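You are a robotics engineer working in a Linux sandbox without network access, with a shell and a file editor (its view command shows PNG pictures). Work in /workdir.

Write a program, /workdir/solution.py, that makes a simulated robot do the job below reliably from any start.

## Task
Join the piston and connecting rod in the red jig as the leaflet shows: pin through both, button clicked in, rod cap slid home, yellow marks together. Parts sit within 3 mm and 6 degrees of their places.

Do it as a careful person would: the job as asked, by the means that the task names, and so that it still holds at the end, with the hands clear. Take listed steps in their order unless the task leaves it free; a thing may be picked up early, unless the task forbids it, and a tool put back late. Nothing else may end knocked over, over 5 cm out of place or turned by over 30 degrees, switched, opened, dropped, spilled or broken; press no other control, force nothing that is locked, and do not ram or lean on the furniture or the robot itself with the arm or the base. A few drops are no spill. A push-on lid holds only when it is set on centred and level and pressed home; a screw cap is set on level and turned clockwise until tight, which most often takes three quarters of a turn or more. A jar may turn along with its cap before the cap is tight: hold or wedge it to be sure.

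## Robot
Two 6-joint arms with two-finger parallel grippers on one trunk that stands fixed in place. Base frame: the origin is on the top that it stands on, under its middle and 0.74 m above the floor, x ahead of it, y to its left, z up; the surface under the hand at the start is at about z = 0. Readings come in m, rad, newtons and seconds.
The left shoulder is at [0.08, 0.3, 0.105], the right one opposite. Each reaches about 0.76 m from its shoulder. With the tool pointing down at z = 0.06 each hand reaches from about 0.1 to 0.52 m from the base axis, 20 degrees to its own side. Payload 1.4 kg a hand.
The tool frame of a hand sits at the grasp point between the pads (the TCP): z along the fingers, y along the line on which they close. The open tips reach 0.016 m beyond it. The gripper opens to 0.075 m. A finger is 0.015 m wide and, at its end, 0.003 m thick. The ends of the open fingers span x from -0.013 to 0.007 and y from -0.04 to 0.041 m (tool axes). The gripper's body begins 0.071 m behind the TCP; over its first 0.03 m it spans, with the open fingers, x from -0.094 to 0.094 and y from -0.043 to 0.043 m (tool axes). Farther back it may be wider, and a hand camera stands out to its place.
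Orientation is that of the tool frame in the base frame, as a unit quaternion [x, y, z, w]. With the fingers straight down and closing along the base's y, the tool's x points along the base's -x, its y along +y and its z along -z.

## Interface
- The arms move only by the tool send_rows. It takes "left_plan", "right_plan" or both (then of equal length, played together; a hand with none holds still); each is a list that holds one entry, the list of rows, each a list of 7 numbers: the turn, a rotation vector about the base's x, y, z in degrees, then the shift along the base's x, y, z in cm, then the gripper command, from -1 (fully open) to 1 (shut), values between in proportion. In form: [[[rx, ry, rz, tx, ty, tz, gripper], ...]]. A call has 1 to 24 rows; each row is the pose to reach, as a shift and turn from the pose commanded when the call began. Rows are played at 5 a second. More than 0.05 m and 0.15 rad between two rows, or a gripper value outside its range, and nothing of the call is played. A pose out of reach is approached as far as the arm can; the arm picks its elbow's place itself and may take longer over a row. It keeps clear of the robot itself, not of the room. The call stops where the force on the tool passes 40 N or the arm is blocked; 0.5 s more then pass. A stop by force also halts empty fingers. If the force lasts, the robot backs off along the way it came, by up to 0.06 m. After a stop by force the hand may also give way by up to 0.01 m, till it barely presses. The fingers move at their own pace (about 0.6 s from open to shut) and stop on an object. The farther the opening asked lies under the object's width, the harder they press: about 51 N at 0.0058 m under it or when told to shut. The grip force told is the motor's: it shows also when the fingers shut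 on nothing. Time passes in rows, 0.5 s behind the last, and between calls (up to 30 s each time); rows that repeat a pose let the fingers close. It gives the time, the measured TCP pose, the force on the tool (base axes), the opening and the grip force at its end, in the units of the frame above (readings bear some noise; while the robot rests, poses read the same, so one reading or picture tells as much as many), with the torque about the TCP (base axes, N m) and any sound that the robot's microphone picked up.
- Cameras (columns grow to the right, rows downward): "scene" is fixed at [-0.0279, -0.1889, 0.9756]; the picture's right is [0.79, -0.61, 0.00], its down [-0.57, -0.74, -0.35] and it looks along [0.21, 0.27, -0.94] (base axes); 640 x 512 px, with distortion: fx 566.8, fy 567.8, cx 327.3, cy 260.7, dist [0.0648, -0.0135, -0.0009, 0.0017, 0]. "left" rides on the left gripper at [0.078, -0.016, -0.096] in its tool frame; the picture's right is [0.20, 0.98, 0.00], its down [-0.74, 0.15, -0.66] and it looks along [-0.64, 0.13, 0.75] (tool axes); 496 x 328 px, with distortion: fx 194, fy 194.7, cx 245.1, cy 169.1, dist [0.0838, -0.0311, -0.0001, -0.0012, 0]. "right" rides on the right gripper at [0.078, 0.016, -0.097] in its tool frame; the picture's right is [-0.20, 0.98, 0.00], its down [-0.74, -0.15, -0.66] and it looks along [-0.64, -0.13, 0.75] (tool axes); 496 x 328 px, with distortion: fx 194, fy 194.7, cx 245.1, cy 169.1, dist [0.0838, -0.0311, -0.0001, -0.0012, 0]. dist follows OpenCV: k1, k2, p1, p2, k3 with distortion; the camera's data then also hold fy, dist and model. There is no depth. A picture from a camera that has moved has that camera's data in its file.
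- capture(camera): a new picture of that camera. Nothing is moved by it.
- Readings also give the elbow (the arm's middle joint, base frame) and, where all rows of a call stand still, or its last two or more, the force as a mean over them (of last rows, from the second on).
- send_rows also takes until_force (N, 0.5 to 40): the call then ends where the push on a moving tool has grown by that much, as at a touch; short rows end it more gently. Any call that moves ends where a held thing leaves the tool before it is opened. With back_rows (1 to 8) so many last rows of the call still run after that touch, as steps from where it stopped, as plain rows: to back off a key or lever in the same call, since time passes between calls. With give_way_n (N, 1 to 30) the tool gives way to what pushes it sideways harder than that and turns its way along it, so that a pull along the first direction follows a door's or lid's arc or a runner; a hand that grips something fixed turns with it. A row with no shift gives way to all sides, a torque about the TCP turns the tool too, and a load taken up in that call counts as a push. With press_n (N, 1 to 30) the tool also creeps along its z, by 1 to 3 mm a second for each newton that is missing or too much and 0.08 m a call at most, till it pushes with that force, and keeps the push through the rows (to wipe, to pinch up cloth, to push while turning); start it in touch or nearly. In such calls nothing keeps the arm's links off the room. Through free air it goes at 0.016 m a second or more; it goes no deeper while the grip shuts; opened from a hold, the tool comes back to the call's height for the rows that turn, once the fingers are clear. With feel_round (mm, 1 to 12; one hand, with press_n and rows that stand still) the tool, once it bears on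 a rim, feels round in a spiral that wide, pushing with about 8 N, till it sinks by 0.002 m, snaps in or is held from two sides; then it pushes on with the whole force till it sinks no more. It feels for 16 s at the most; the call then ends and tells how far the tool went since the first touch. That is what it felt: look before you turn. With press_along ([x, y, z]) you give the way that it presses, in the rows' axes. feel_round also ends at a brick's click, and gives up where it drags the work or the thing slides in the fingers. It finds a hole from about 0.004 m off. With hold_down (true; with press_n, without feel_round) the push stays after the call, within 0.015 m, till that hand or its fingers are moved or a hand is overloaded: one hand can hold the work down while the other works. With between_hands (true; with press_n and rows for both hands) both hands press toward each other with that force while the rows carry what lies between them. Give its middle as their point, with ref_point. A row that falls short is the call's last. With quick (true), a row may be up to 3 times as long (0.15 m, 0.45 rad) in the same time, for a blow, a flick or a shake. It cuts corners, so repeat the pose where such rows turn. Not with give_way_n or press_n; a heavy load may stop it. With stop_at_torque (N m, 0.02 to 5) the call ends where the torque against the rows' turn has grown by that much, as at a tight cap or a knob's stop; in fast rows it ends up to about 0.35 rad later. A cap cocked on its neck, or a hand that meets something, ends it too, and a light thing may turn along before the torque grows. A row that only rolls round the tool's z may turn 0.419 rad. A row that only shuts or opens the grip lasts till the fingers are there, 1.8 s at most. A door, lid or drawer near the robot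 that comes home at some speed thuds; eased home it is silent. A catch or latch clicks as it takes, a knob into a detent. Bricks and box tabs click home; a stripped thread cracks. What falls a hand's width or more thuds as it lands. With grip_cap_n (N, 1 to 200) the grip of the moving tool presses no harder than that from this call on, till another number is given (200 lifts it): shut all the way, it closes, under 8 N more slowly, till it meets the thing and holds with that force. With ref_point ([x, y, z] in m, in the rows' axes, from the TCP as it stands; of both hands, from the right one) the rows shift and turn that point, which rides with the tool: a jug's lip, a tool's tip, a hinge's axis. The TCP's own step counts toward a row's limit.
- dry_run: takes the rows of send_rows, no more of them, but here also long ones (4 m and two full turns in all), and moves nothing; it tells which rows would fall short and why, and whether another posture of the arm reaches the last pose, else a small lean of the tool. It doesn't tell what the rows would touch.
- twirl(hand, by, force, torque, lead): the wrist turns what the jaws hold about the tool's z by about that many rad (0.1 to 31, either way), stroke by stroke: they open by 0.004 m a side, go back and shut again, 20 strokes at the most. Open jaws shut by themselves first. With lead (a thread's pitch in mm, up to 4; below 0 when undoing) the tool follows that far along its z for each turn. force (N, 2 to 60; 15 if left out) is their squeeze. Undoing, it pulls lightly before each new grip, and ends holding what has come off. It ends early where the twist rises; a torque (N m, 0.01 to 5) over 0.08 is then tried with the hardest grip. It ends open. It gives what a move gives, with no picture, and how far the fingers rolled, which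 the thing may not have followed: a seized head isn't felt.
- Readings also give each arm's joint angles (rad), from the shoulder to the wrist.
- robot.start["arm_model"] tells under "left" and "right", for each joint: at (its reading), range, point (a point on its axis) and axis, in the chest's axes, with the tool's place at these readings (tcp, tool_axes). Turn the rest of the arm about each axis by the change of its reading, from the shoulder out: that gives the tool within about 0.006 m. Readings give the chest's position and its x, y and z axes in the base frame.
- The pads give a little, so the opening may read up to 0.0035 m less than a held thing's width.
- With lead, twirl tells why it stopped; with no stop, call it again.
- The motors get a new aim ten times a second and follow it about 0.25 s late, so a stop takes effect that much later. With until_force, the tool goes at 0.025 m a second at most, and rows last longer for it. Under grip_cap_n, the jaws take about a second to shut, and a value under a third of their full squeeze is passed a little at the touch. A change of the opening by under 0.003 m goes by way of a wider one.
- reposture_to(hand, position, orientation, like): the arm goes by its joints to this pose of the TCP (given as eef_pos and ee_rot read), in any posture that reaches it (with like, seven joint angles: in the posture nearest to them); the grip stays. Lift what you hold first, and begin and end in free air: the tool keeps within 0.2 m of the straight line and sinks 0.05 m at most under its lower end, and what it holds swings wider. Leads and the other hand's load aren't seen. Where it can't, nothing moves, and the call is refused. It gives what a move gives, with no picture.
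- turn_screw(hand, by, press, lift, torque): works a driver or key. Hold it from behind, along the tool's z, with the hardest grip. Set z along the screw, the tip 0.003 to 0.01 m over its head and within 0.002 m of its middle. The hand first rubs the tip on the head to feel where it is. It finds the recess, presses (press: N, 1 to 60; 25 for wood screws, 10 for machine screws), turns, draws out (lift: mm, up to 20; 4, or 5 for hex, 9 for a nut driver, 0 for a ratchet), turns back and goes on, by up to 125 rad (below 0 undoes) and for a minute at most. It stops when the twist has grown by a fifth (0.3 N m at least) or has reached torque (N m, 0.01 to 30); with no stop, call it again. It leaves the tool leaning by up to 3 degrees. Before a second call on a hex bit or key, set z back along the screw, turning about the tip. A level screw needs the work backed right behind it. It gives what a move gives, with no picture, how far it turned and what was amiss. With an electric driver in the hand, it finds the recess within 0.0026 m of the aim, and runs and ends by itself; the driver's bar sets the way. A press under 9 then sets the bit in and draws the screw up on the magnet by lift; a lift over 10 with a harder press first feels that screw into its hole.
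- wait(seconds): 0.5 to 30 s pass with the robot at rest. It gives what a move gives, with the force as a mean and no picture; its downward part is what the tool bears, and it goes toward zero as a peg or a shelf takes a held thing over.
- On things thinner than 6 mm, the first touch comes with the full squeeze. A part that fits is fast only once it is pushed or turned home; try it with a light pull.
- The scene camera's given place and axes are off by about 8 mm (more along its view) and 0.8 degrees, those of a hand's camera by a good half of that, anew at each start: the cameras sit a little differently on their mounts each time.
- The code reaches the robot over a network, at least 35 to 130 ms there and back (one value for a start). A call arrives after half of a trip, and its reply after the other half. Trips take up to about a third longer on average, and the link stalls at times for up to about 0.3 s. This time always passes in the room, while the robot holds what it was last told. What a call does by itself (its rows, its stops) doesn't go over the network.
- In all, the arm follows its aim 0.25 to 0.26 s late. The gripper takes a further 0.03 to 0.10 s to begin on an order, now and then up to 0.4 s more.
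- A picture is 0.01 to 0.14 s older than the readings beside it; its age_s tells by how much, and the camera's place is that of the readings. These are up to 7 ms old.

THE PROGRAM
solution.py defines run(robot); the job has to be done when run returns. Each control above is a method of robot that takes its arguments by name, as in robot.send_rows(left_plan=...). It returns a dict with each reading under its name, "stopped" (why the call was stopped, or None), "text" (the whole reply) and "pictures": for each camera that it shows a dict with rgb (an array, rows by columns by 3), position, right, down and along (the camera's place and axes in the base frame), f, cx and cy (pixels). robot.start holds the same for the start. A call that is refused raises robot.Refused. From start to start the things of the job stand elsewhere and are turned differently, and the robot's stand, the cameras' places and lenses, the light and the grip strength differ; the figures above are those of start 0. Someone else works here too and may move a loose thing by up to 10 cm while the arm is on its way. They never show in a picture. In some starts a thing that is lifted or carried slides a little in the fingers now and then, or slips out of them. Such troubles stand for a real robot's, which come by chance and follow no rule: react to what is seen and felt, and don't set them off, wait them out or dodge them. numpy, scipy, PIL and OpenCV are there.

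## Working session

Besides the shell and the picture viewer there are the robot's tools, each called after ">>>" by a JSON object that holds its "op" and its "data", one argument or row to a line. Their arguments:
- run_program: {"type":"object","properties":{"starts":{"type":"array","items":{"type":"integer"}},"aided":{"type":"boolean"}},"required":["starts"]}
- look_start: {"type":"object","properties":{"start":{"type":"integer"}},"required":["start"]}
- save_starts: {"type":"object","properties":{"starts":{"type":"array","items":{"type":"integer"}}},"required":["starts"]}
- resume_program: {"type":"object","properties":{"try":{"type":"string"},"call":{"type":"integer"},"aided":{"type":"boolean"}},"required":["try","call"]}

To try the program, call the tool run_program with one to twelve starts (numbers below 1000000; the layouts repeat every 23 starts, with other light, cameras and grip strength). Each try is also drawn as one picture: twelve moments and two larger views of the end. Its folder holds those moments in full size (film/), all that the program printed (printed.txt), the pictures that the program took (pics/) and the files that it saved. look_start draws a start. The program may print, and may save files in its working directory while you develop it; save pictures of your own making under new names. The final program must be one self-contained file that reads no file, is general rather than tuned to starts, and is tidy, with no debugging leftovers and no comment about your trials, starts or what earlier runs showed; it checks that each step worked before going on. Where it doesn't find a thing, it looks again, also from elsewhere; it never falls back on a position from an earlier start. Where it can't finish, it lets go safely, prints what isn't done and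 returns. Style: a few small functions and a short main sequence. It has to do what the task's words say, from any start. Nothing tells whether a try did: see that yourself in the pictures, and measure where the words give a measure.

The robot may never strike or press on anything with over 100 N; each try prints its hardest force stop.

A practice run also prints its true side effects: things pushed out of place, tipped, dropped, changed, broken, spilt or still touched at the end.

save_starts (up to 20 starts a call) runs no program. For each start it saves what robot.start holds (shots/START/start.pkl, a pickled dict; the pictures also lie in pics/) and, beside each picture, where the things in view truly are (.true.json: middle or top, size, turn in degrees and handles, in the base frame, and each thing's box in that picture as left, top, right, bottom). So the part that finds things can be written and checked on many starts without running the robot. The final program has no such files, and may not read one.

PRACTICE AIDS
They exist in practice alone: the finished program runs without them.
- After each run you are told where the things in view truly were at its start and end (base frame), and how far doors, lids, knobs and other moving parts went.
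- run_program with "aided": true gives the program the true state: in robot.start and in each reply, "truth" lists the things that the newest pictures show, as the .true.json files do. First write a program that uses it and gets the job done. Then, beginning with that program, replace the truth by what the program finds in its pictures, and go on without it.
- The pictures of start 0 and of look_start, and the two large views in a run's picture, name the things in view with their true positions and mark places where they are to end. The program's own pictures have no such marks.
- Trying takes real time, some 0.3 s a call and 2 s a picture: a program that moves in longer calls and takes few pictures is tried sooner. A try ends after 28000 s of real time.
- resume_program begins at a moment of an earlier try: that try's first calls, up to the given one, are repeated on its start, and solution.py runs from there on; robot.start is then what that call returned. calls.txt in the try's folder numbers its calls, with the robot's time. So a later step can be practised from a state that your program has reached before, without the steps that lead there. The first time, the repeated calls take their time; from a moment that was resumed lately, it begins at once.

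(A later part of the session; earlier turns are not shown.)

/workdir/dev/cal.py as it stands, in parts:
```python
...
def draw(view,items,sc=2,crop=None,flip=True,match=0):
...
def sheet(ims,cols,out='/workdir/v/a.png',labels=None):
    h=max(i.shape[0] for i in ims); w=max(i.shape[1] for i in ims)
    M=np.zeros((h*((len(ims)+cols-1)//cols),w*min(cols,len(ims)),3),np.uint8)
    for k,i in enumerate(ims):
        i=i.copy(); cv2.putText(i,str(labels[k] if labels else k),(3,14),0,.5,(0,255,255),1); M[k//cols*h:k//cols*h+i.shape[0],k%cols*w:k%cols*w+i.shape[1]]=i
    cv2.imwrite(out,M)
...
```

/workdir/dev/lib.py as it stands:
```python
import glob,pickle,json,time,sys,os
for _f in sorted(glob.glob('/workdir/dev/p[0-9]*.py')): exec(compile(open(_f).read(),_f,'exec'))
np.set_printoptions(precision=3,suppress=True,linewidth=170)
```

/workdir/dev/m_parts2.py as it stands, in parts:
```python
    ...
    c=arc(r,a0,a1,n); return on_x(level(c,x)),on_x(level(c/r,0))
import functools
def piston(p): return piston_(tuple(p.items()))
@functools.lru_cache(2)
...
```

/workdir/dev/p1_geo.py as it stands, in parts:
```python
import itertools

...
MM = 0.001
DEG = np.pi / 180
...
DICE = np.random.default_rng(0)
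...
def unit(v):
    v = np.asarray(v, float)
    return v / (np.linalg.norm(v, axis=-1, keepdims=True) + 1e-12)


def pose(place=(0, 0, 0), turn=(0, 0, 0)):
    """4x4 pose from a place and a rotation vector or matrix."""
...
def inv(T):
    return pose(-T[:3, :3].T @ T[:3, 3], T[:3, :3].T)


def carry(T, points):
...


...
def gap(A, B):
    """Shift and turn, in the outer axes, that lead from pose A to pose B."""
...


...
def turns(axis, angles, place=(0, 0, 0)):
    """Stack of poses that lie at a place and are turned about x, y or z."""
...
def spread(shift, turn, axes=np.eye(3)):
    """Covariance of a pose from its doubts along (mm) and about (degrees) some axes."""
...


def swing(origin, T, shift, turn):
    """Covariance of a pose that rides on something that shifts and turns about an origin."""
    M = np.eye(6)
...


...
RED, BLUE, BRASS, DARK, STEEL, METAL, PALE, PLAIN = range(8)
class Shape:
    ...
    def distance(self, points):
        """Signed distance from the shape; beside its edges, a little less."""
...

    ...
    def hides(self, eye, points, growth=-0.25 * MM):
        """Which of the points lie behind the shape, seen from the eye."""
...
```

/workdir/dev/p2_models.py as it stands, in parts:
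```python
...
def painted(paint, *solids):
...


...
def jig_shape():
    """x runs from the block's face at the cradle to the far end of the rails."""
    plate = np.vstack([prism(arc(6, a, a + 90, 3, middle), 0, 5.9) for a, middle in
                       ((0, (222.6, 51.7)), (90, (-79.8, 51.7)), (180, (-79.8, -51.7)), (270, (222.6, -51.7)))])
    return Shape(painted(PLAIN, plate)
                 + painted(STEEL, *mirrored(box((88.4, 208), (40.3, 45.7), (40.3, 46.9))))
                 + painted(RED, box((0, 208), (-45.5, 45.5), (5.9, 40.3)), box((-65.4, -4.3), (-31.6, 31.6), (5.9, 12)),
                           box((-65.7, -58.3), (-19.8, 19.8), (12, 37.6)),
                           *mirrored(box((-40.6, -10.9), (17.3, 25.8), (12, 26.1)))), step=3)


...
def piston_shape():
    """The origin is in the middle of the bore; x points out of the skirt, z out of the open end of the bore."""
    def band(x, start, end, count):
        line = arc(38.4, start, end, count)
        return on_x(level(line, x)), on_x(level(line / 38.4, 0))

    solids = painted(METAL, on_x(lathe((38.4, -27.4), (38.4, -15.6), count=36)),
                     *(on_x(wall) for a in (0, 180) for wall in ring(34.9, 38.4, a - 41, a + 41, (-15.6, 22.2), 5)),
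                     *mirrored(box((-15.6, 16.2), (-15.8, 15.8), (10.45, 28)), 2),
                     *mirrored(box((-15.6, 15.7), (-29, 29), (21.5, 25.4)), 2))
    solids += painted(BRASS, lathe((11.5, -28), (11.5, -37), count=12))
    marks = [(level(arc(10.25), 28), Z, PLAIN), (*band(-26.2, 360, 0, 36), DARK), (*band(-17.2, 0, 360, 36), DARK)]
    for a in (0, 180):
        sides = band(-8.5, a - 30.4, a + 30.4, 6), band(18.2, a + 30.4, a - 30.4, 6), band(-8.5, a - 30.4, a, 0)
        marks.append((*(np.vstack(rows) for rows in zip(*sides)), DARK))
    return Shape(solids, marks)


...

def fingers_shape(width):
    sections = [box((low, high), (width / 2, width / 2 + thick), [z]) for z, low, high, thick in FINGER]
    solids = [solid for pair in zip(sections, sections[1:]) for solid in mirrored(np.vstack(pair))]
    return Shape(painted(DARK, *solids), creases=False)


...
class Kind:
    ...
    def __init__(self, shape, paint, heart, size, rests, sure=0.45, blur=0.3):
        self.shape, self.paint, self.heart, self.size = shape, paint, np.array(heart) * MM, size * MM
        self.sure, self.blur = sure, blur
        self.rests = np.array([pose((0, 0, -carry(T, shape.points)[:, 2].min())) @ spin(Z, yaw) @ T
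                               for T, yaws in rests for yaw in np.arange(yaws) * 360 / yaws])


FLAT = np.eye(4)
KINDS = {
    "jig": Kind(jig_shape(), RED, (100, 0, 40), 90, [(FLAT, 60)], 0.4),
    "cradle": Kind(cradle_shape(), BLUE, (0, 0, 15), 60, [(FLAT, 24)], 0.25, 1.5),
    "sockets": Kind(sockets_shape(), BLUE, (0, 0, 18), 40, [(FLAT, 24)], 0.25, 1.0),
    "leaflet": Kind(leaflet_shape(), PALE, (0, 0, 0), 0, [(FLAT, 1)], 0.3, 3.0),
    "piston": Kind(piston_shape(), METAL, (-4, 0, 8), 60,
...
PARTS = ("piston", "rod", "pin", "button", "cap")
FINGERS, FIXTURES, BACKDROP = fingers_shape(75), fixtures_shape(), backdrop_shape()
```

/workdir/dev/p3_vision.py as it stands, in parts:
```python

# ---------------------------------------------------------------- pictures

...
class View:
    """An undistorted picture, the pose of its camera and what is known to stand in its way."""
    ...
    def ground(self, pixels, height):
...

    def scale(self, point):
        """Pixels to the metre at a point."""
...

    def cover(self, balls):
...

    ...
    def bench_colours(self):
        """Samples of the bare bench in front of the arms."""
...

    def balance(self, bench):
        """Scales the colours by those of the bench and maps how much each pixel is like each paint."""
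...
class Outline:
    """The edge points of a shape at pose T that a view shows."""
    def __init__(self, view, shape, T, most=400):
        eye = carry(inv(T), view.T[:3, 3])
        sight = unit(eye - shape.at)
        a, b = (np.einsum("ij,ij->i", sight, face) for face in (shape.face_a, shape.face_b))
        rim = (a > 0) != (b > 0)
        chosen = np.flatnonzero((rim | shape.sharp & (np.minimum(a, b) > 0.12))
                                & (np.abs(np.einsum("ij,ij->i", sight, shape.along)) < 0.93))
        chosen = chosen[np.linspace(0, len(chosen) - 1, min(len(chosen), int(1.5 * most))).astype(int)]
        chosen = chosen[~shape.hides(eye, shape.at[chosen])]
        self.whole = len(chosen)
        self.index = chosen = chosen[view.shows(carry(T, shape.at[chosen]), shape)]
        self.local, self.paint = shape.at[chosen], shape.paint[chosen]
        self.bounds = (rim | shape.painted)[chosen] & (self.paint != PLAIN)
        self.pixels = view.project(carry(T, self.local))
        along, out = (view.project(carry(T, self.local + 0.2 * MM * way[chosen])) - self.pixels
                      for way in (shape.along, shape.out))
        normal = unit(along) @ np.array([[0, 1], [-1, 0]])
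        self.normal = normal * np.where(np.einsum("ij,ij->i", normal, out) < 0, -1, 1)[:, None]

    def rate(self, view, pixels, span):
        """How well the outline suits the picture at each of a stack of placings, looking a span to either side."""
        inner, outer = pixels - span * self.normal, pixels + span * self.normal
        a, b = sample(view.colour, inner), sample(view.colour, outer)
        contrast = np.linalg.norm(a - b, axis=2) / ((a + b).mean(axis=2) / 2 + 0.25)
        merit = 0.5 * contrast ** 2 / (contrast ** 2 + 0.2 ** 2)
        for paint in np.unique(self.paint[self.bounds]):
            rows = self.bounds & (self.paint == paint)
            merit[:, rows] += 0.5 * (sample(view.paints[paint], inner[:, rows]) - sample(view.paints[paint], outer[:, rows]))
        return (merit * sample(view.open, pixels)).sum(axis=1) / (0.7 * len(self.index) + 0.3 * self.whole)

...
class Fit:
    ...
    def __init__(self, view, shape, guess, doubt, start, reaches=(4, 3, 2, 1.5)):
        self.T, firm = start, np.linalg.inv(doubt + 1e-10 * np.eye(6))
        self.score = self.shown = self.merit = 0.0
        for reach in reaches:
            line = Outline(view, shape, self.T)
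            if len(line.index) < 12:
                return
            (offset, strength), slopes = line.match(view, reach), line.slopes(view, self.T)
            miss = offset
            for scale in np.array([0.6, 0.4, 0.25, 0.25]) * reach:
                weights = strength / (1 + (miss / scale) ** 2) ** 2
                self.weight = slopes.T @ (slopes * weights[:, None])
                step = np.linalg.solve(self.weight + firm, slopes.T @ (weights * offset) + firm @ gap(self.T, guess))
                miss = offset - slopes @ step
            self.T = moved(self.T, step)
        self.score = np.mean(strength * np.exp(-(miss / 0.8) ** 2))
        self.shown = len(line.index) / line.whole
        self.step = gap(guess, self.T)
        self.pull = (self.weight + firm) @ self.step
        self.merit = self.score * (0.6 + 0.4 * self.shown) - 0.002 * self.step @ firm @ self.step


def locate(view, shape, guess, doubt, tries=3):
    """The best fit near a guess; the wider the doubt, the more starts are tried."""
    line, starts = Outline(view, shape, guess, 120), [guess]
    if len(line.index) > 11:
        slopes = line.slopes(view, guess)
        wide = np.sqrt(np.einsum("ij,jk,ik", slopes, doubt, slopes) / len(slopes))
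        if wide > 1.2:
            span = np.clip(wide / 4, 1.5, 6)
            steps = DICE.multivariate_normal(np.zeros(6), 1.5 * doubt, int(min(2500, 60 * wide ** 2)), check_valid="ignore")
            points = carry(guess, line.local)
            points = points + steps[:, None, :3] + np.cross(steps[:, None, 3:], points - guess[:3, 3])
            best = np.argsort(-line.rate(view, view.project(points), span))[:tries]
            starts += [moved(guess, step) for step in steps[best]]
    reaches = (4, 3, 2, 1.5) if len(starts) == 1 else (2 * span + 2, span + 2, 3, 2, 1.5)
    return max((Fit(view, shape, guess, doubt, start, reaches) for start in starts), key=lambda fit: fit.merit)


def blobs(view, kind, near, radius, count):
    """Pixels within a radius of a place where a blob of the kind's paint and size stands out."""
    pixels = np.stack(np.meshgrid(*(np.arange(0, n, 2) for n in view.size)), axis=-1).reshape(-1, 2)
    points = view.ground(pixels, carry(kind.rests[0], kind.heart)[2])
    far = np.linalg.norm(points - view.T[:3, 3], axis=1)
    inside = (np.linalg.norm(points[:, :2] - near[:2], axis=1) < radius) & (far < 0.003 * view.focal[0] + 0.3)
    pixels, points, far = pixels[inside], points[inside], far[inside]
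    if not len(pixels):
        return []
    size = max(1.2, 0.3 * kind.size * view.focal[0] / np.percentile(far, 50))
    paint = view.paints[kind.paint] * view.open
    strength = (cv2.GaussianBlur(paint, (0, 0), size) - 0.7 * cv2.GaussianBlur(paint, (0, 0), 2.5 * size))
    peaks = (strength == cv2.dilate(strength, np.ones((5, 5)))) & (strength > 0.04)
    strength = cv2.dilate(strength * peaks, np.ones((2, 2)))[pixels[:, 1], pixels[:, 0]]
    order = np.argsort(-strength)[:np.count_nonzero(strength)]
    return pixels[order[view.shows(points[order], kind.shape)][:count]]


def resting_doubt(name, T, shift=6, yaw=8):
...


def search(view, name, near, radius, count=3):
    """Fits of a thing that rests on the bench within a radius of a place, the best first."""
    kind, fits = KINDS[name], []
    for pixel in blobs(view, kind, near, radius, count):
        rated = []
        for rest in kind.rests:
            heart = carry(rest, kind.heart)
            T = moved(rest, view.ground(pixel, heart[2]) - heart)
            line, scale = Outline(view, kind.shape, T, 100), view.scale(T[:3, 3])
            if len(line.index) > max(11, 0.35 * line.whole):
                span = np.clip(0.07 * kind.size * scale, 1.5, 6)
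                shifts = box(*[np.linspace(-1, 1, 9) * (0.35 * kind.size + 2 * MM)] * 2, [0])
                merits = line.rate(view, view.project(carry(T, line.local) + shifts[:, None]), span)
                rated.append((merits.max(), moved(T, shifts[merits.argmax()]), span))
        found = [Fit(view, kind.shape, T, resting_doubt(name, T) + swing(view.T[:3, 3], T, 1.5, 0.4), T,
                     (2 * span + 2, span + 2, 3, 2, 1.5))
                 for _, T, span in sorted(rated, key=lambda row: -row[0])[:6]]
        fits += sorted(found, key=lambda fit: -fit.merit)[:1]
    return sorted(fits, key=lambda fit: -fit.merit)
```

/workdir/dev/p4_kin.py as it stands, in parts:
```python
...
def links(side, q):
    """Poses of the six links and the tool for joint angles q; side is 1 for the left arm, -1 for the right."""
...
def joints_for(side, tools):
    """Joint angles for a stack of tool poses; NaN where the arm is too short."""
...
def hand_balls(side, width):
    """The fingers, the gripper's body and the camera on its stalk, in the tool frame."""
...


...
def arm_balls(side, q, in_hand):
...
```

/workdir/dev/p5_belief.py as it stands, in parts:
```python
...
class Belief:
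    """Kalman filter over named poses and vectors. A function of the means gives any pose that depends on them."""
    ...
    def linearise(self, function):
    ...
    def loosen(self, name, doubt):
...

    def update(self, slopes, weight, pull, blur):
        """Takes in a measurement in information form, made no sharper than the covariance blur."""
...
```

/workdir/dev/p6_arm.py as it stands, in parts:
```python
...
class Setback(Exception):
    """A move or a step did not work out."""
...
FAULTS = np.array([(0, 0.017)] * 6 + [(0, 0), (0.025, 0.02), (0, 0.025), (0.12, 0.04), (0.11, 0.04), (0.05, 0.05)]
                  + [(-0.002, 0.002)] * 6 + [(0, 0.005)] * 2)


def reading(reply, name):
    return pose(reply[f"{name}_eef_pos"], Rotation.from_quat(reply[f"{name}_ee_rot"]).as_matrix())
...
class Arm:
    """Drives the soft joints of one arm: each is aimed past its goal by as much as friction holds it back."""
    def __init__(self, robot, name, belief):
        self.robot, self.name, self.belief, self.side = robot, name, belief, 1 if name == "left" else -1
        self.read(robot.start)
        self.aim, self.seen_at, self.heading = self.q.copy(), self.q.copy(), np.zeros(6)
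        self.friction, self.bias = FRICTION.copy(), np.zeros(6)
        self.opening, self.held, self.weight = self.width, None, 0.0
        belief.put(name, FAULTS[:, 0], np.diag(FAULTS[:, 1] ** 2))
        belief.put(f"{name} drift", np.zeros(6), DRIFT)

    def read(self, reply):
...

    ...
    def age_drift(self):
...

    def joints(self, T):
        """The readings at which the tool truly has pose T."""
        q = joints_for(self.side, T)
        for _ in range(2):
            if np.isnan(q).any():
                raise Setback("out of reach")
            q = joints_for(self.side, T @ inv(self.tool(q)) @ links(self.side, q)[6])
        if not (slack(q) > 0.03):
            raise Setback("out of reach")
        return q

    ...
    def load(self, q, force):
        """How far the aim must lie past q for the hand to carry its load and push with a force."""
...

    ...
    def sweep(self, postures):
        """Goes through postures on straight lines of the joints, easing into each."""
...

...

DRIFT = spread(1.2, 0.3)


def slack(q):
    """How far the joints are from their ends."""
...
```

View /workdir/v/a.png

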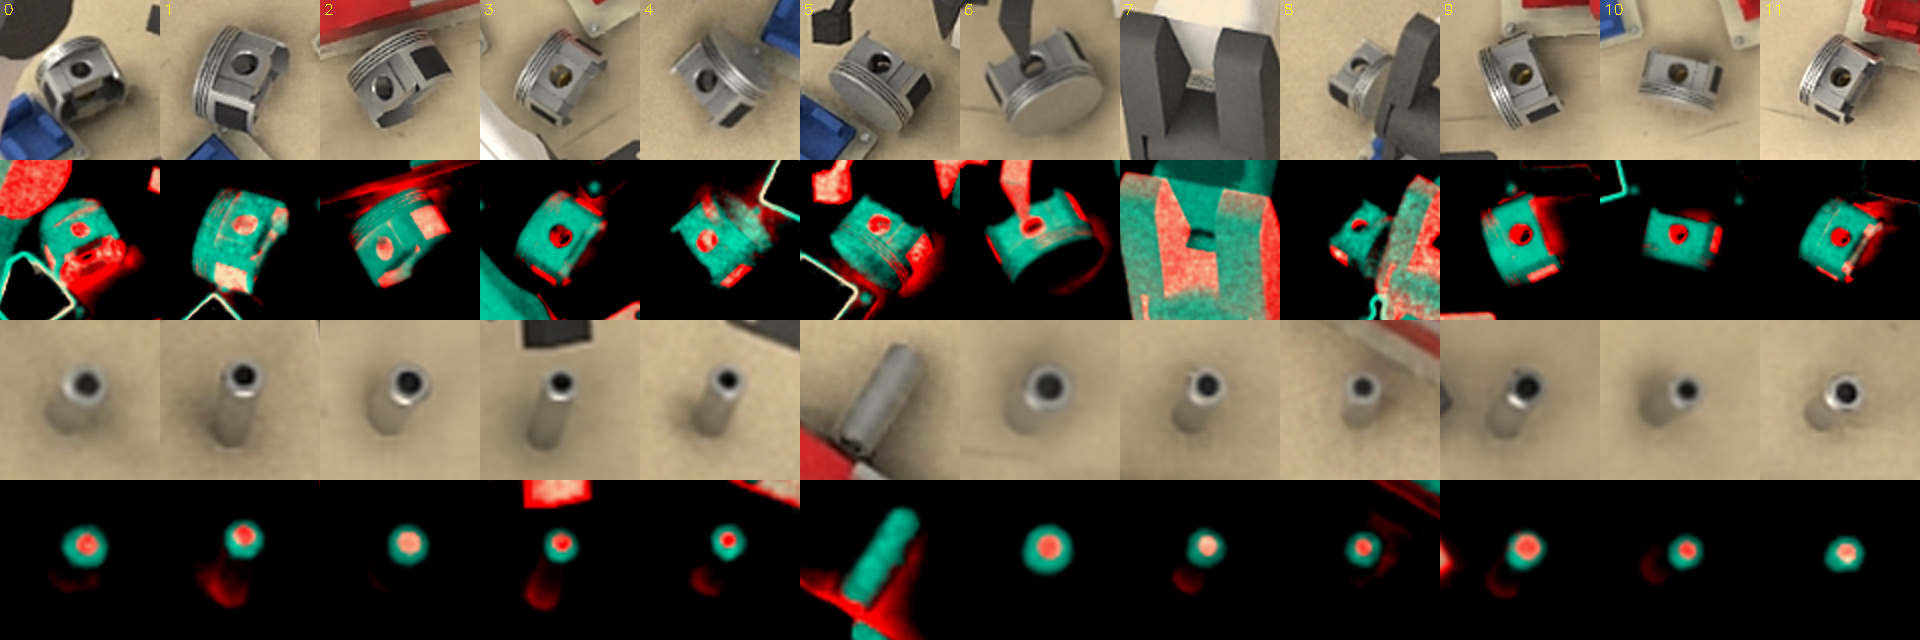

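```bash
cd /workdir/dev; python - <<'E'
s=open('p3_vision.py').read()
s=s.replace('''        self.bounds = (rim | shape.painted)[chosen] & (self.paint != PLAIN)
''','''        facing = np.where((a > b)[:, None], shape.face_a, shape.face_b)[chosen]
        mirrors_bench = (self.paint == STEEL) & (facing @ T[2, :3] < 0.3)
        self.bounds = (rim | shape.painted)[chosen] & (self.paint != PLAIN) & ~mirrors_bench
''')
s=s.replace("min(2500, 60","min(5000, 60")
s=s.replace("points = view.ground(pixels, carry(kind.rests[0], kind.heart)[2])","points = view.ground(pixels, kind.hearts[0, 2])")
s=s.replace('''        for rest in kind.rests:
            heart = carry(rest, kind.heart)
''','''        for rest, heart in zip(kind.rests, kind.hearts):
''')
open('p3_vision.py','w').write(s)
s=open('p2_models.py').read()
s=s.replace("painted(METAL","painted(STEEL")
s=s.replace('''        self.shape, self.paint, self.heart, self.size = shape, paint, np.array(heart) * MM, size * MM
        self.sure, self.blur = sure, blur
''','''        self.shape, self.paint, self.size, self.sure, self.blur = shape, paint, size * MM, sure, blur
''').replace('''np.arange(yaws) * 360 / yaws])
''','''np.arange(yaws) * 360 / yaws])
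        self.hearts = np.array([(*carry(T, np.array(heart) * MM)[:2], 0.88 * carry(T, shape.points)[:, 2].max())
                                for T in self.rests])
''').replace("(0, 0, 15), 60, [(FLAT, 24)]","(0, 0, 0), 60, [(FLAT, 1)]").replace("(0, 0, 18), 40, [(FLAT, 24)]","(0, 0, 0), 40, [(FLAT, 1)]")
open('p2_models.py','w').write(s)
E
cat > p7_cell.py <<'E'


# ---------------------------------------------------------------- the work cell: what is where, and what is in the way

DOWN = pose(turn=np.diag([-1, 1, -1.0]))


class Cell:
    def __init__(self, robot):
        self.robot, self.belief = robot, Belief()
        self.arms = [Arm(robot, name, self.belief) for name in ("left", "right")]
        self.known, self.fixed, self.views, self.bench = [], [], [], {}
        pictures = robot.start["pictures"]
        T = View(pictures["scene"]).T
        self.belief.put("scene camera", T, spread((6, 6, 14), 0.7, T))
        for arm in self.arms:
            mount = inv(links(arm.side, arm.q)[6]) @ View(pictures[arm.name]).T
            self.belief.put(f"{arm.name} camera", mount, spread((3, 3, 7), 0.4, mount))

    def holder(self, name):
        return next((arm for arm in self.arms if arm.held == name), None)

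    def model(self, name):
        """The pose of a thing in the base frame, as a function of the belief."""
        arm = self.holder(name)
        tool = arm.model(arm.q) if arm else lambda mean: FLAT
        return lambda mean: tool(mean) @ mean[name]

    def where(self, name):
        return self.model(name)(self.belief.mean)

    def forget(self, name):
        if name in self.known:
            self.known.remove(name)

    def bodies(self, without=()):
        """Shapes and poses of the things that are known, and of what stands behind the jig."""
        bodies = [(KINDS[name].shape, self.where(name)) for name in self.known if name not in without]
        return bodies + [(FIXTURES, FLAT)] + [(BACKDROP, self.where("jig")) for _ in {"jig"} & set(self.known)]

    # ---- seeing

    def look(self, arm=None):
        """Takes a picture with a hand's camera or the scene camera and corrects the belief by it."""
        camera = arm.name if arm else "scene"
        reply = self.robot.capture(camera=camera)
        view = View(reply["pictures"][camera])
        view.arm, view.fits, view.finds = arm, {}, {}
        if arm:
            arm.read(reply)
            arm.age_drift()
            view.open[int(view.centre[1] + 0.28 * view.focal[1]):] = 0
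        tool = arm.model(arm.q) if arm else lambda mean: FLAT
        view.eye = lambda mean: tool(mean) @ mean[f"{camera} camera"]
        self.frame(view)
        for other in self.arms:
            if other is not arm:
                view.cover(arm_balls(other.side, other.true(other.q), hand_balls(other.side, other.width)))
        samples = self.bench[camera] = self.bench.get(camera, [])[-9:] + [view.bench_colours()]
        view.balance(np.median(np.vstack(samples + [view.rgb[view.size[1] // 4, ::50]]), axis=0))
        if arm and arm.finger_fits < 4 and arm.width > 0.074:
            self.fit_fingers(view, tool)
        for name in list(self.known):
            self.track(view, name)
        self.views.append(view)
        return view

    def frame(self, view):
        """Gives a view the pose and the screens that are believed now."""
        view.T, view.screens = view.eye(self.belief.mean), self.bodies()
        if view.arm:
            view.screens.append((fingers_shape(round(view.arm.width / MM)), view.arm.tool()))

    def measure(self, view, shape, model, blur, doubt=0):
        """Fits a shape where the belief puts it; gives the fit and the call that takes it in."""
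        eye = view.T
        guess, slopes = self.belief.linearise(lambda mean: eye @ inv(view.eye(mean)) @ model(mean))
        blur = spread(blur, blur) + swing(eye[:3, 3], guess, 0, 0.05)
        fit = locate(view, shape, guess, slopes @ self.belief.cov @ slopes.T + blur + doubt)

        def accept():
            self.belief.update(slopes, fit.weight, fit.pull, blur)
            self.frame(view)
        return fit, accept

    def fit_fingers(self, view, tool):
        fit, accept = self.measure(view, fingers_shape(75), tool, 0.4)
        view.fits["fingers"] = fit
        if fit.score > 0.55:
            view.arm.finger_fits += 1
            accept()

    def track(self, view, name):
        """Corrects the belief by how a known thing looks in a view, allowing for a part having shifted."""
        kind, T, arm = KINDS[name], self.where(name), self.holder(name)
        line = Outline(view, kind.shape, T, 100)
        if len(line.index) < max(15, 0.2 * line.whole) or kind.size * view.scale(T[:3, 3]) < (9 if name in PARTS else 0):
            return
        fit, accept = self.measure(view, kind.shape, self.model(name), kind.blur)
        if name in PARTS and (fit.score < kind.sure + 0.15 or fit.surprise > 12):
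            shift = spread((4, 0.3, 4), (1, 7, 1)) if arm else resting_doubt(name, T, 4, 5)
            frame = np.kron(np.eye(2), arm.tool()[:3, :3] if arm else np.eye(3))
            wider = self.measure(view, kind.shape, self.model(name), kind.blur, frame @ shift @ frame.T)
            if wider[0].score > max(fit.score + 0.08, kind.sure) or fit.surprise > 12 and fit.score > kind.sure:
                self.belief.loosen(name, shift)
                fit, accept = wider
        view.fits[name] = fit
        if fit.score > kind.sure:
            accept()

    def adopt(self, view, name, T, doubt):
        """Takes a thing to be about at T if the view bears it out."""
        self.belief.put(name, T, doubt)
        self.known.append(name)
        self.track(view, name)
        if not self.sees(view, name):
            self.forget(name)
        return name in self.known

    @staticmethod
    def sees(view, name):
        return name in view.fits and view.fits[name].score > KINDS[name].sure

    # ---- keeping clear

    def room(self, arm, q, width=None, without=(), floor=0.0):
        """The least free distance around an arm and what it holds, for each of a stack of postures."""
        in_hand = hand_balls(arm.side, arm.width if width is None else width)
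        if width is None and arm.held:
            points = carry(self.belief.mean[arm.held], KINDS[arm.held].shape.at)
            in_hand = np.vstack([in_hand, np.pad(points[::len(points) // 50], ((0, 0), (0, 1)), constant_values=2 * MM)])
        balls = arm_balls(arm.side, arm.true(q), in_hand)
        trunk, balls = balls[..., :8, :], balls[..., 4:, :]
        centres, room = balls[..., :3], balls[..., 2] - floor
        for shape, T in self.bodies((arm.held, *without)):
            near = np.linalg.norm(centres - carry(T, shape.middle), axis=-1) < shape.radius + balls[..., 3] + 0.04
            room[near] = np.minimum(room[near], shape.distance(carry(inv(T), centres[near])))
        other = self.arms[arm is self.arms[0]]
        other = arm_balls(other.side, other.rest, hand_balls(other.side, 0.075)[::6] + (0, 0, 0, 0.015))
        bulky = balls[..., -len(in_hand) - 3:, :][..., ::2, :]
        return np.minimum.reduce([(room - balls[..., 3]).min(axis=-1), apart(bulky, trunk), apart(balls[..., ::2, :], other)])

    def travel(self, arm, goal, without=()):
        """Takes an arm to a posture on a way that keeps well clear of everything."""
        def cost(vias):
            ends = [np.broadcast_to(q, (len(vias), 1, 6)) for q in (arm.q, goal)]
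            corners = np.concatenate([ends[0], vias, ends[1]], axis=1)
            lengths = np.linalg.norm(np.diff(corners, axis=1) * (1, 1, 1, 0.5, 0.5, 0.3), axis=2)
            path = np.linspace(corners[:, :-1], corners[:, 1:], 12, axis=2)
            room = self.room(arm, path, None, without, 0.04)
            tight = np.maximum(0.03 - room, 0) ** 2 + 0.01 * (slack(path) < 0.02)
            return (lengths * (1 + 8000 * tight.mean(axis=2))).sum(axis=1), lengths.sum(axis=1)

        best = np.linspace(arm.q, goal, 4)[1:3]
        (least,), (length,) = cost(best[None])
        postures = [goal]
        if least > 1.15 * length + 0.05:
            for width in (0.5, 0.4, 0.3, 0.2, 0.15, 0.1, 0.06):
                vias = best + width * (DICE.normal(size=(24, 1, 6)) + DICE.normal(size=(24, 2, 6))) * (0.7, 0.5, 0.5, 0.6, 0.4, 0.4)
                vias = np.clip(vias, LEAST + 0.1, MOST - 0.1)
                costs = cost(vias)[0]
                if costs.min() < least:
                    least, best = costs.min(), vias[costs.argmin()]
                    postures = [*best, goal]
        corners = np.array([arm.q, *postures])
        room = self.room(arm, np.linspace(corners[:-1], corners[1:], 25, axis=1).reshape(-1, 6), None, without)
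        if room.min() < min(room[0], room[-1], 0.008) - 0.004:
            raise Setback(f"no clear way for the {arm.name} arm")
        arm.sweep(postures)

    def use(self, arm):
        """Parks the other arm."""
        other = self.arms[arm is self.arms[0]]
        if np.abs(other.q - other.rest).max() > 0.1:
            self.travel(other, other.rest)
        return arm

    def choose_rests(self):
        """Picks for each arm a folded posture well away from the jig."""
        for arm in self.arms:
            postures = np.array([(turn, *FOLDED[1:]) for turn in np.linspace(-1.6, 1.6, 17)])
            tools = links(arm.side, postures)[6][:, :3, 3]
            away = np.minimum(np.linalg.norm((tools - carry(self.where("jig"), (0.07, 0, 0)))[:, :2], axis=1), 0.42)
            room = np.minimum(self.room(arm, postures), 0.04)
            arm.rest = postures[np.argmax(away + 12 * room - 0.03 * np.abs(postures[:, 0]))]

    def look_at(self, point, distance=0.2, arms=None):
        """Brings a hand's camera to a fresh viewpoint of a point and looks."""
        options = []
        for arm in arms or [arm for arm in self.arms if not arm.held]:
            bearing = np.arctan2(point[1] - 0.3 * arm.side, point[0] - 0.06)
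            leans = np.array(list(itertools.product((0, 12, 24, 36, 50), (-25, 0, 25), range(-90, 91, 30)))) * DEG
            tools = turns(2, bearing) @ turns(1, -leans[:, 0]) @ turns(0, leans[:, 1]) @ DOWN @ turns(2, leans[:, 2])
            cameras = tools @ self.belief.mean[f"{arm.name} camera"]
            sights = cameras[:, :3, :3] @ unit((0, -0.42, 1))
            eyes = point - distance * sights
            tools[:, :3, 3] = eyes - cameras[:, :3, 3]
            postures = arm.readings(tools)
            fit = slack(postures) > 0.1
            fit[fit] = self.room(arm, postures[fit], floor=0.04) > 0.02
            stale = sum(np.exp(-np.sum((eyes - view.T[:3, 3]) ** 2, axis=1) / 0.07 ** 2) for view in self.views[-8:])
            costs = 3 * (1 + sights[:, 2]) + stale + 0.15 * np.linalg.norm(postures - arm.q, axis=1)
            options += [(costs[k], arm, postures[k], eyes[k]) for k in np.flatnonzero(fit)]
        for _, arm, q, eye in sorted(options, key=lambda option: option[0]):
            if not any(shape.hides(eye, point[None] + 0.01 * Z)[0] for shape, T in ()):
                self.travel(self.use(arm), q)
                return self.look(arm)
        return None


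def apart(balls, others):
    gaps = np.linalg.norm(balls[..., :, None, :3] - others[..., None, :, :3], axis=-1)
    return (gaps - balls[..., :, None, 3] - others[..., None, :, 3]).min(axis=(-1, -2))
E
python - <<'E'
s=open('/workdir/dev/p7_cell.py').read()
s=s.replace('''            if not any(shape.hides(eye, point[None] + 0.01 * Z)[0] for shape, T in ()):
''','''            aim = (point + 0.04 * unit(eye - point))[None]
            if not any(shape.hides(carry(inv(T), eye), carry(inv(T), aim))[0] for shape, T in self.bodies(PARTS)):
''')
open('/workdir/dev/p7_cell.py','w').write(s)
s=open('/workdir/dev/p6_arm.py').read()
s=s.replace('''        self.opening, self.held, self.weight = self.width, None, 0.0
''','''        self.opening, self.held, self.weight, self.finger_fits = 0.075, None, 0.0, 0
        self.rest = np.r_[self.q[0], FOLDED[1:]]
''').replace('''    def joints(self, T):''','''    def true(self, q):
        return q + self.belief.mean[self.name][:6]

    def readings(self, tools):
        """Roughly the readings for a stack of true tool poses."""
        return joints_for(self.side, tools) - self.belief.mean[self.name][:6]

    def joints(self, T):''').replace('''

DRIFT = spread(1.2, 0.3)
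''','').replace('''+ [(0, 0.005)] * 2)
''','''+ [(0, 0.005)] * 2)
DRIFT = spread(1.2, 0.3)
FOLDED = np.array([0, -0.62, 1.78, 1.35, np.pi / 2, 0])
''')
open('/workdir/dev/p6_arm.py','w').write(s)
s=open('/workdir/dev/p3_vision.py').read()
s=s.replace("self.score = self.shown = self.merit = 0.0","self.score = self.shown = self.merit = self.surprise = 0.0")
s=s.replace('''        self.step = gap(guess, self.T)
        self.pull = (self.weight + firm) @ self.step
        self.merit = self.score * (0.6 + 0.4 * self.shown) - 0.002 * self.step @ firm @ self.step
''','''        step = gap(guess, self.T)
        self.pull, self.surprise = (self.weight + firm) @ step, step @ firm @ step
        self.merit = self.score * (0.5 + 0.5 * self.shown) - 0.002 * self.surprise
''')
open('/workdir/dev/p3_vision.py','w').write(s)
s=open('/workdir/dev/p2_models.py').read()
s=s.replace("def fingers_shape(width):","@functools.cache\ndef fingers_shape(width):").replace("FINGERS, FIXTURES, BACKDROP = fingers_shape(75), ","FIXTURES, BACKDROP = ")
open('/workdir/dev/p2_models.py','w').write(s)
s=open('/workdir/dev/p1_geo.py').read()
open('/workdir/dev/p1_geo.py','w').write(s.replace("import itertools","import functools\nimport itertools"))
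E
cat > p8_find.py <<'E'


# ---------------------------------------------------------------- finding things

# Where the furniture stands from the jig, and the doubt about it (mm, degrees).
FURNITURE = {"cradle": ((-215, 25, 0), (25, 8, 0.3), 1.5), "sockets": ((360, -8, 0), (25, 8, 0.3), 1.5),
             "leaflet": ((70, 225, 0), (110, 30, 0.3), 7)}


def adopt_furniture(cell, view):
    if "jig" not in cell.known:
        for fit in search(view, "jig", np.array([0.3, 0, 0]), 0.45, 2)[:1]:
            if fit.shown > 0.6:
                cell.adopt(view, "jig", fit.T, spread((25, 25, 0.2), (0.05, 0.05, 2)))
    for name, (place, shift, yaw) in FURNITURE.items():
        if "jig" in cell.known and name not in cell.known:
            T = cell.where("jig") @ pose(np.array(place) * MM)
            if Outline(view, KINDS[name].shape, T).share() > 0.45:
                cell.adopt(view, name, T, spread(shift, (0.1, 0.1, yaw), T))


def survey(cell):
    """Folds the arms, finds the furniture and lets each hand's camera learn its errors on the jig."""
    for arm in cell.arms:
        arm.sweep([arm.rest])
    for turn in (0, 0.5, 0.9):
        for arm in cell.arms * (turn > 0):
            arm.sweep([np.r_[turn * (arm is cell.arms[0] or turn < 0.6), FOLDED[1:]]])
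        for camera in (None, *cell.arms):
            if not {"jig", "leaflet"} <= set(cell.known):
                adopt_furniture(cell, cell.look(camera))
    if "jig" not in cell.known:
        raise Setback("the red jig is nowhere to be seen")
    cell.choose_rests()
    for arm in cell.arms:
        for along in (0.07, 0.07 - 0.1 * arm.side, 0.07 + 0.05 * arm.side):
            view = cell.look_at(carry(cell.where("jig"), (along, 0, 0.03)), 0.25, [arm])
            if view:
                adopt_furniture(cell, view)
E
sed -i 's/    def rate(self, view, pixels, span):/    def share(self):\n        return len(self.index) \/ max(self.whole, 1)\n\n&/' p3_vision.py
cat > rec.py <<'E'
"development aids: logs of calls, views and moves"
from lib import *
import lib, traceback
class Recorder:
    def __init__(s,robot): s.robot=robot; s.start=robot.start; s.Refused=robot.Refused; s.log=[('start',{},robot.start)]
    def __getattr__(s,k):
        def call(**kw):
            r=getattr(s.robot,k)(**kw); s.log.append((k,kw,r)); return r
        return call
LOOKS=[]; MOVES=[]
_look=Cell.look
def look(cell,arm=None):
    t=time.process_time(); v=_look(cell,arm); r=cell.robot.log[-1][2]; cam=arm.name if arm else 'scene'
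    LOOKS.append(dict(call=len(cell.robot.log)-1,cam=cam,pic=r['pictures'][cam],T=v.T.copy(),open=v.open.copy(),bench=(v.rgb/np.maximum(v.colour,1e-6))[v.colour.min(2)>.1][0],
        things={n:cell.where(n) for n in cell.known},truth=r.get('truth'),fits={n:(f.score,f.shown,f.surprise,f.T) for n,f in v.fits.items()},
        arms={a.name:dict(q=a.q.copy(),aim=a.aim.copy(),heading=a.heading.copy(),width=a.width,tool=a.tool(),held=a.held) for a in cell.arms},mean={k:m.copy() for k,m in cell.belief.mean.items()}))
    note(f"look {len(LOOKS)-1} {cam} call {len(cell.robot.log)-1} cpu {time.process_time()-t:.1f} "+' '.join(f'{n[:4]}={f.score:.2f}/{f.shown:.1f}/{f.surprise:.0f}' for n,f in v.fits.items()))
    return v
Cell.look=look
_follow=Arm.follow
def follow(a,path,*k,**kw):
    q0=a.q.copy(); b,fr=a.bias.copy(),a.friction.copy(); r=_follow(a,path,*k,**kw)
    MOVES.append(dict(arm=a.name,q0=q0,goal=np.array(path[-1]),prev=np.array(path[max(-4,-len(path))]),q=a.q.copy(),aim=a.aim.copy(),heading=a.heading.copy(),n=len(path),bias=b,friction=fr,weight=a.weight,args=(k,kw),call=len(a.robot.log)-1))
    return r
Arm.follow=follow
def note(*a):
    with open('notes.txt','a') as f: print(*a,file=f)
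lib.note=note
def guarded(job):
    def run(robot):
        robot=Recorder(robot)
        try: job(robot)
        except Exception as e: note(traceback.format_exc()); print('EXC',repr(e)[:200])
        pickle.dump(dict(looks=LOOKS,moves=MOVES,start=robot.start,calls=[(k,kw,{a:b for a,b in r.items() if a!='pictures'}) for k,kw,r in robot.log]),open('rec.pkl','wb'))
        LOOKS.clear(); MOVES.clear()
    return run
E
cat > ../solution.py <<'E'
import sys; sys.path.insert(0,'/workdir/dev')
from rec import *
@guarded
def run(robot):
    cell=Cell(robot); survey(cell); J=cell.where('jig')
    for u,v in ((-.28,.1),(-.28,-.1),(-.03,-.12),(.07,.12),(.2,-.12),(.35,.1),(.45,-.12)):
        view=cell.look_at(carry(cell.where('jig'),(u,v,0)),.26)
        if view: adopt_furniture(cell,view)
        else: note('no view',u,v)
    for a in cell.arms: cell.use(a)
    cell.look(); print(cell.known)
E
python - <<'E'
import sys; sys.path.insert(0,'/workdir/dev')
from lib import *
print(links(1,FOLDED)[6], [T[:3,3] for T in links(1,FOLDED)])
st=pickle.load(open('/workdir/shots/0/start.pkl','rb')); print(st['left_joint angles'],st['left_eef_pos'],st['left_ee_rot'],st['pictures']['left']['position'],st['pictures']['left']['right'])
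E
```

```text
[[-0.807  0.     0.59   0.234]
 [ 0.     1.     0.     0.3  ]
 [-0.59   0.    -0.807  0.253]
 [ 0.     0.     0.     1.   ]] [array([0.06 , 0.3  , 0.105]), array([0.08 , 0.3  , 0.105]), array([-0.073,  0.3  ,  0.32 ]), array([0.127, 0.3  , 0.473]), array([0.171, 0.3  , 0.413]), array([0.171, 0.3  , 0.413]), array([0.234, 0.3  , 0.253])]
[0.012, 0.433, 0.0, 1.333, 1.368, 1.552, 0.017] [0.4002, 0.2917, 0.1155] [-0.002, 1.0, -0.01, 0.003] [0.322 0.277 0.211] [-0.207  0.978 -0.018]
```

>>> {"op": "run_program", "data": {
  "starts": [12,9],
  "aided": true
}}

```text
start 12: the program ran to its end; ended at 27 s after 10 calls; force stops 0; side effects: none; picture: runs/012_start12/film.png
truly, at the start (base frame, m): piston middle [0.402, 0.256, 0.038], turned 36.0 degrees; connecting rod middle [0.378, 0.017, 0.01], turned -88.0 degrees; gudgeon pin middle [0.304, -0.181, 0.024], turned 15.0 degrees; rod cap middle [0.399, -0.152, 0.01], turned -28.0 degrees; pin button middle [0.25, -0.15, 0.008], turned -148.0 degrees; rod nut carton middle [0.613, -0.399, 0.027], turned -88.0 degrees; scraper ring carton middle [0.623, 0.489, 0.04], turned -96.0 degrees; leaflet middle [0.588, 0.014, 0.133], turned -86.0 degrees; rod nut carton middle [0.608, -0.575, 0.027], turned -86.0 degrees; scraper ring carton middle [0.623, 0.582, 0.04], turned -86.0 degrees; scraper ring carton middle [0.62, 0.675, 0.04], turned -87.0 degrees
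truly, at the end (base frame, m): piston middle [0.402, 0.256, 0.038], turned 36.0 degrees; connecting rod middle [0.378, 0.017, 0.01], turned -88.0 degrees; gudgeon pin middle [0.304, -0.181, 0.024], turned 15.0 degrees; rod cap middle [0.399, -0.152, 0.01], turned -28.0 degrees; pin button middle [0.25, -0.15, 0.008], turned -148.0 degrees; leaflet middle [0.588, 0.014, 0.133], turned -86.0 degrees
EXC KeyError('left_joint angles')

start 9: the program ran to its end; ended at 28 s after 10 calls; force stops 0; side effects: none; picture: runs/012_start9/film.png
truly, at the start (base frame, m): piston middle [0.12, 0.161, 0.038], turned -63.0 degrees; connecting rod middle [0.246, 0.047, 0.01], turned 134.0 degrees; gudgeon pin middle [0.409, -0.291, 0.009], turned -127.0 degrees; rod cap middle [0.602, -0.25, 0.01], turned 165.0 degrees; pin button middle [0.376, -0.092, 0.008], turned 80.0 degrees; scraper ring carton middle [0.236, 0.433, 0.04], turned -51.0 degrees; leaflet middle [0.485, 0.104, 0.133], turned -37.0 degrees; scraper ring carton middle [0.17, 0.498, 0.04], turned -41.0 degrees
truly, at the end (base frame, m): piston middle [0.12, 0.161, 0.038], turned -63.0 degrees; connecting rod middle [0.246, 0.047, 0.01], turned 134.0 degrees; gudgeon pin middle [0.409, -0.291, 0.009], turned -127.0 degrees; rod cap middle [0.602, -0.25, 0.01], turned 165.0 degrees; pin button middle [0.376, -0.092, 0.008], turned 80.0 degrees; leaflet middle [0.485, 0.104, 0.133], turned -37.0 degrees
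EXC KeyError('left_joint angles')
```

```bash
cd /workdir/dev; python - <<'E'
s=open('p7_cell.py').read()
s=s.replace('''        reply = self.robot.capture(camera=camera)
        view = View(reply["pictures"][camera])
''','''        view = View(self.robot.capture(camera=camera)["pictures"][camera])
''').replace("            arm.read(reply)\n","")
open('p7_cell.py','w').write(s)
E
cat ../runs/012_start12/notes.txt ../runs/012_start9/notes.txt | grep look; cat ../runs/012_start12/calls.txt | cut -c1-200
```

```text
look 0 scene call 3 cpu 0.1 
    view = cell.look_at(carry(cell.where("jig"), (along, 0, 0.03)), 0.25, [arm])
  File "/workdir/dev/p7_cell.py", line 208, in look_at
    return self.look(arm)
  File "/workdir/dev/rec.py", line 13, in look
    t=time.process_time(); v=_look(cell,arm); r=cell.robot.log[-1][2]; cam=arm.name if arm else 'scene'
  File "/workdir/dev/p7_cell.py", line 50, in look
look 0 scene call 3 cpu 0.1 
    view = cell.look_at(carry(cell.where("jig"), (along, 0, 0.03)), 0.25, [arm])
  File "/workdir/dev/p7_cell.py", line 208, in look_at
    return self.look(arm)
  File "/workdir/dev/rec.py", line 13, in look
    t=time.process_time(); v=_look(cell,arm); r=cell.robot.log[-1][2]; cam=arm.name if arm else 'scene'
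  File "/workdir/dev/p7_cell.py", line 50, in look
1 3.9 s send_rows
2 7.7 s send_rows
3 7.8 s capture
4 12.1 s send_rows
5 14.5 s send_rows
6 16.8 s send_rows
7 19.2 s send_rows
8 21.9 s send_rows
9 27.1 s send_rows
10 27.2 s capture
```

>>> {"op": "run_program", "data": {
  "starts": [12,9],
  "aided": true
}}

```text
start 12: the program ran to its end; ended at 127 s after 45 calls; force stops 0; side effects: none; picture: runs/013_start12/film.png
truly, at the start (base frame, m): piston middle [0.402, 0.256, 0.038], turned 36.0 degrees; connecting rod middle [0.378, 0.017, 0.01], turned -88.0 degrees; gudgeon pin middle [0.304, -0.181, 0.024], turned 15.0 degrees; rod cap middle [0.399, -0.152, 0.01], turned -28.0 degrees; pin button middle [0.25, -0.15, 0.008], turned -148.0 degrees; rod nut carton middle [0.613, -0.399, 0.027], turned -88.0 degrees; scraper ring carton middle [0.623, 0.489, 0.04], turned -96.0 degrees; leaflet middle [0.588, 0.014, 0.133], turned -86.0 degrees; rod nut carton middle [0.608, -0.575, 0.027], turned -86.0 degrees; scraper ring carton middle [0.623, 0.582, 0.04], turned -86.0 degrees; scraper ring carton middle [0.62, 0.675, 0.04], turned -87.0 degrees
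truly, at the end (base frame, m): piston middle [0.447, 0.293, 0.039], turned 47.0 degrees; connecting rod middle [0.378, 0.017, 0.01], turned -88.0 degrees; gudgeon pin middle [0.304, -0.181, 0.024], turned 15.0 degrees; rod cap middle [0.399, -0.152, 0.01], turned -28.0 degrees; pin button middle [0.25, -0.15, 0.008], turned -148.0 degrees
['jig', 'cradle', 'sockets', 'leaflet']

start 9: the program ran to its end; ended at 123 s after 45 calls; force stops 0; side effects: none; picture: runs/013_start9/film.png
truly, at the start (base frame, m): piston middle [0.12, 0.161, 0.038], turned -63.0 degrees; connecting rod middle [0.246, 0.047, 0.01], turned 134.0 degrees; gudgeon pin middle [0.409, -0.291, 0.009], turned -127.0 degrees; rod cap middle [0.602, -0.25, 0.01], turned 165.0 degrees; pin button middle [0.376, -0.092, 0.008], turned 80.0 degrees; scraper ring carton middle [0.236, 0.433, 0.04], turned -51.0 degrees; leaflet middle [0.485, 0.104, 0.133], turned -37.0 degrees; scraper ring carton middle [0.17, 0.498, 0.04], turned -41.0 degrees
truly, at the end (base frame, m): piston middle [0.12, 0.161, 0.038], turned -63.0 degrees; connecting rod middle [0.246, 0.047, 0.01], turned 134.0 degrees; gudgeon pin middle [0.409, -0.291, 0.009], turned -127.0 degrees; rod cap middle [0.602, -0.25, 0.01], turned 165.0 degrees; pin button middle [0.376, -0.092, 0.008], turned 80.0 degrees; scraper ring carton middle [0.236, 0.433, 0.04], turned -51.0 degrees; scraper ring carton middle [0.17, 0.498, 0.04], turned -41.0 degrees; leaflet middle [0.485, 0.104, 0.133], turned -37.0 degrees
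['jig', 'cradle', 'leaflet', 'sockets']
```

```bash
cd /workdir/dev; cat ../runs/013_start12/notes.txt ../runs/013_start9/notes.txt; cat > show.py <<'E'
"show.py run [look indices] : pictures with the believed things drawn in"
from cal import *
def rec(run): return pickle.load(open(f'/workdir/runs/{run}/rec.pkl','rb'))
def remake(l):
    v=View(l['pic']); v.T=l['T']; v.open=l['open']; v.balance(l['bench'])
    v.screens=[(KINDS[n].shape,T) for n,T in l['things'].items()]+[(FIXTURES,FLAT)]+([(BACKDROP,l['things']['jig'])] if 'jig' in l['things'] else [])
    if l['cam']!='scene': a=l['arms'][l['cam']]; v.screens.append((fingers_shape(round(a['width']/MM)),a['tool']))
    return v
if __name__=='__main__':
    R=rec(sys.argv[1]); sc=float(sys.argv[2]); ids=[int(a) for a in sys.argv[3:]] or range(len(R['looks'])); ims=[]
    for i in ids:
        l=R['looks'][i]; v=remake(l); it=[s for s in v.screens if s[0] not in (FIXTURES,BACKDROP)]
        if l['cam']=='scene': ims.append(cv2.resize(draw(v,it,sc,None,False),None,fx=.62,fy=.62,interpolation=cv2.INTER_AREA) if len(ids)>2 else draw(v,it,sc,None,False))
        else:
            im=draw(v,it,sc); ims.append(im[int(90*sc):] if sc<3 else im[int(100*sc):,int(130*sc):int(370*sc)])
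    sheet(ims,int(1990//ims[-1].shape[1]),labels=list(ids))
E
python show.py 013_start12 1 $(seq 1 12)
```

```text
look 0 scene call 3 cpu 0.1 
look 1 left call 10 cpu 0.6 fing=0.71/0.7/5 jig=0.66/0.8/1
look 2 left call 12 cpu 0.3 fing=0.82/0.7/0 jig=0.71/0.5/2 crad=0.56/0.2/1
look 3 left call 14 cpu 0.4 fing=0.70/0.7/0 jig=0.62/0.8/3 crad=0.54/0.3/2 leaf=0.91/0.3/1
look 4 right call 19 cpu 0.6 fing=0.81/0.6/2 jig=0.68/0.8/5 crad=0.41/1.0/1
look 5 right call 21 cpu 0.3 fing=0.75/0.6/1 jig=0.64/0.8/2 crad=0.58/0.6/1
look 6 right call 24 cpu 0.3 fing=0.77/0.6/1 jig=0.66/0.8/1 sock=0.55/0.8/1 leaf=0.94/0.3/1
look 7 left call 27 cpu 0.2 fing=0.82/0.7/0 crad=0.39/1.0/7
look 8 left call 29 cpu 0.1 crad=0.33/0.7/3
look 9 left call 31 cpu 0.2 jig=0.59/0.8/2 crad=0.63/0.4/0
look 10 left call 33 cpu 0.2 jig=0.58/0.6/1 leaf=0.97/0.2/0
look 11 right call 36 cpu 0.3 fing=0.78/0.6/1 jig=0.62/0.9/2 sock=0.56/0.3/0
look 12 right call 38 cpu 0.2 sock=0.51/1.0/2
look 13 left call 42 cpu 0.1 sock=0.50/0.6/6
look 14 scene call 45 cpu 0.3 jig=0.67/1.0/0 crad=0.35/1.0/3 sock=0.47/1.0/0 leaf=0.93/0.4/1
look 0 scene call 3 cpu 0.1 
look 1 left call 10 cpu 0.6 fing=0.79/0.6/4 jig=0.67/0.9/5
look 2 left call 12 cpu 0.5 fing=0.83/0.6/0 jig=0.62/1.0/1 crad=0.45/1.0/1 leaf=0.91/0.2/0 sock=0.71/0.5/0
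look 3 left call 14 cpu 0.3 fing=0.84/0.6/0 jig=0.60/1.0/1 sock=0.68/1.0/0
look 4 right call 17 cpu 0.4 fing=0.82/0.6/2 jig=0.53/0.7/14
look 5 right call 19 cpu 0.3 fing=0.82/0.6/0 jig=0.59/0.5/8 sock=0.48/0.3/0
look 6 right call 21 cpu 0.3 fing=0.85/0.6/0 jig=0.48/0.8/3 leaf=0.93/0.3/2
look 7 right call 23 cpu 0.2 fing=0.72/0.6/0 crad=0.37/1.0/5
look 8 left call 29 cpu 0.1 fing=0.87/0.6/0
look 9 right call 35 cpu 0.3 jig=0.50/0.8/6 crad=0.47/1.0/1 sock=0.60/1.0/1
look 10 right call 37 cpu 0.2 jig=0.57/0.7/2 leaf=0.92/0.2/0
look 11 right call 39 cpu 0.2 sock=0.59/1.0/2
look 12 right call 41 cpu 0.2 jig=0.56/0.2/1 sock=0.46/0.9/0
look 13 right call 43 cpu 0.0 
look 14 scene call 45 cpu 0.3 jig=0.72/0.9/1 crad=0.50/1.0/0 leaf=0.77/1.0/2 sock=0.68/1.0/0
```

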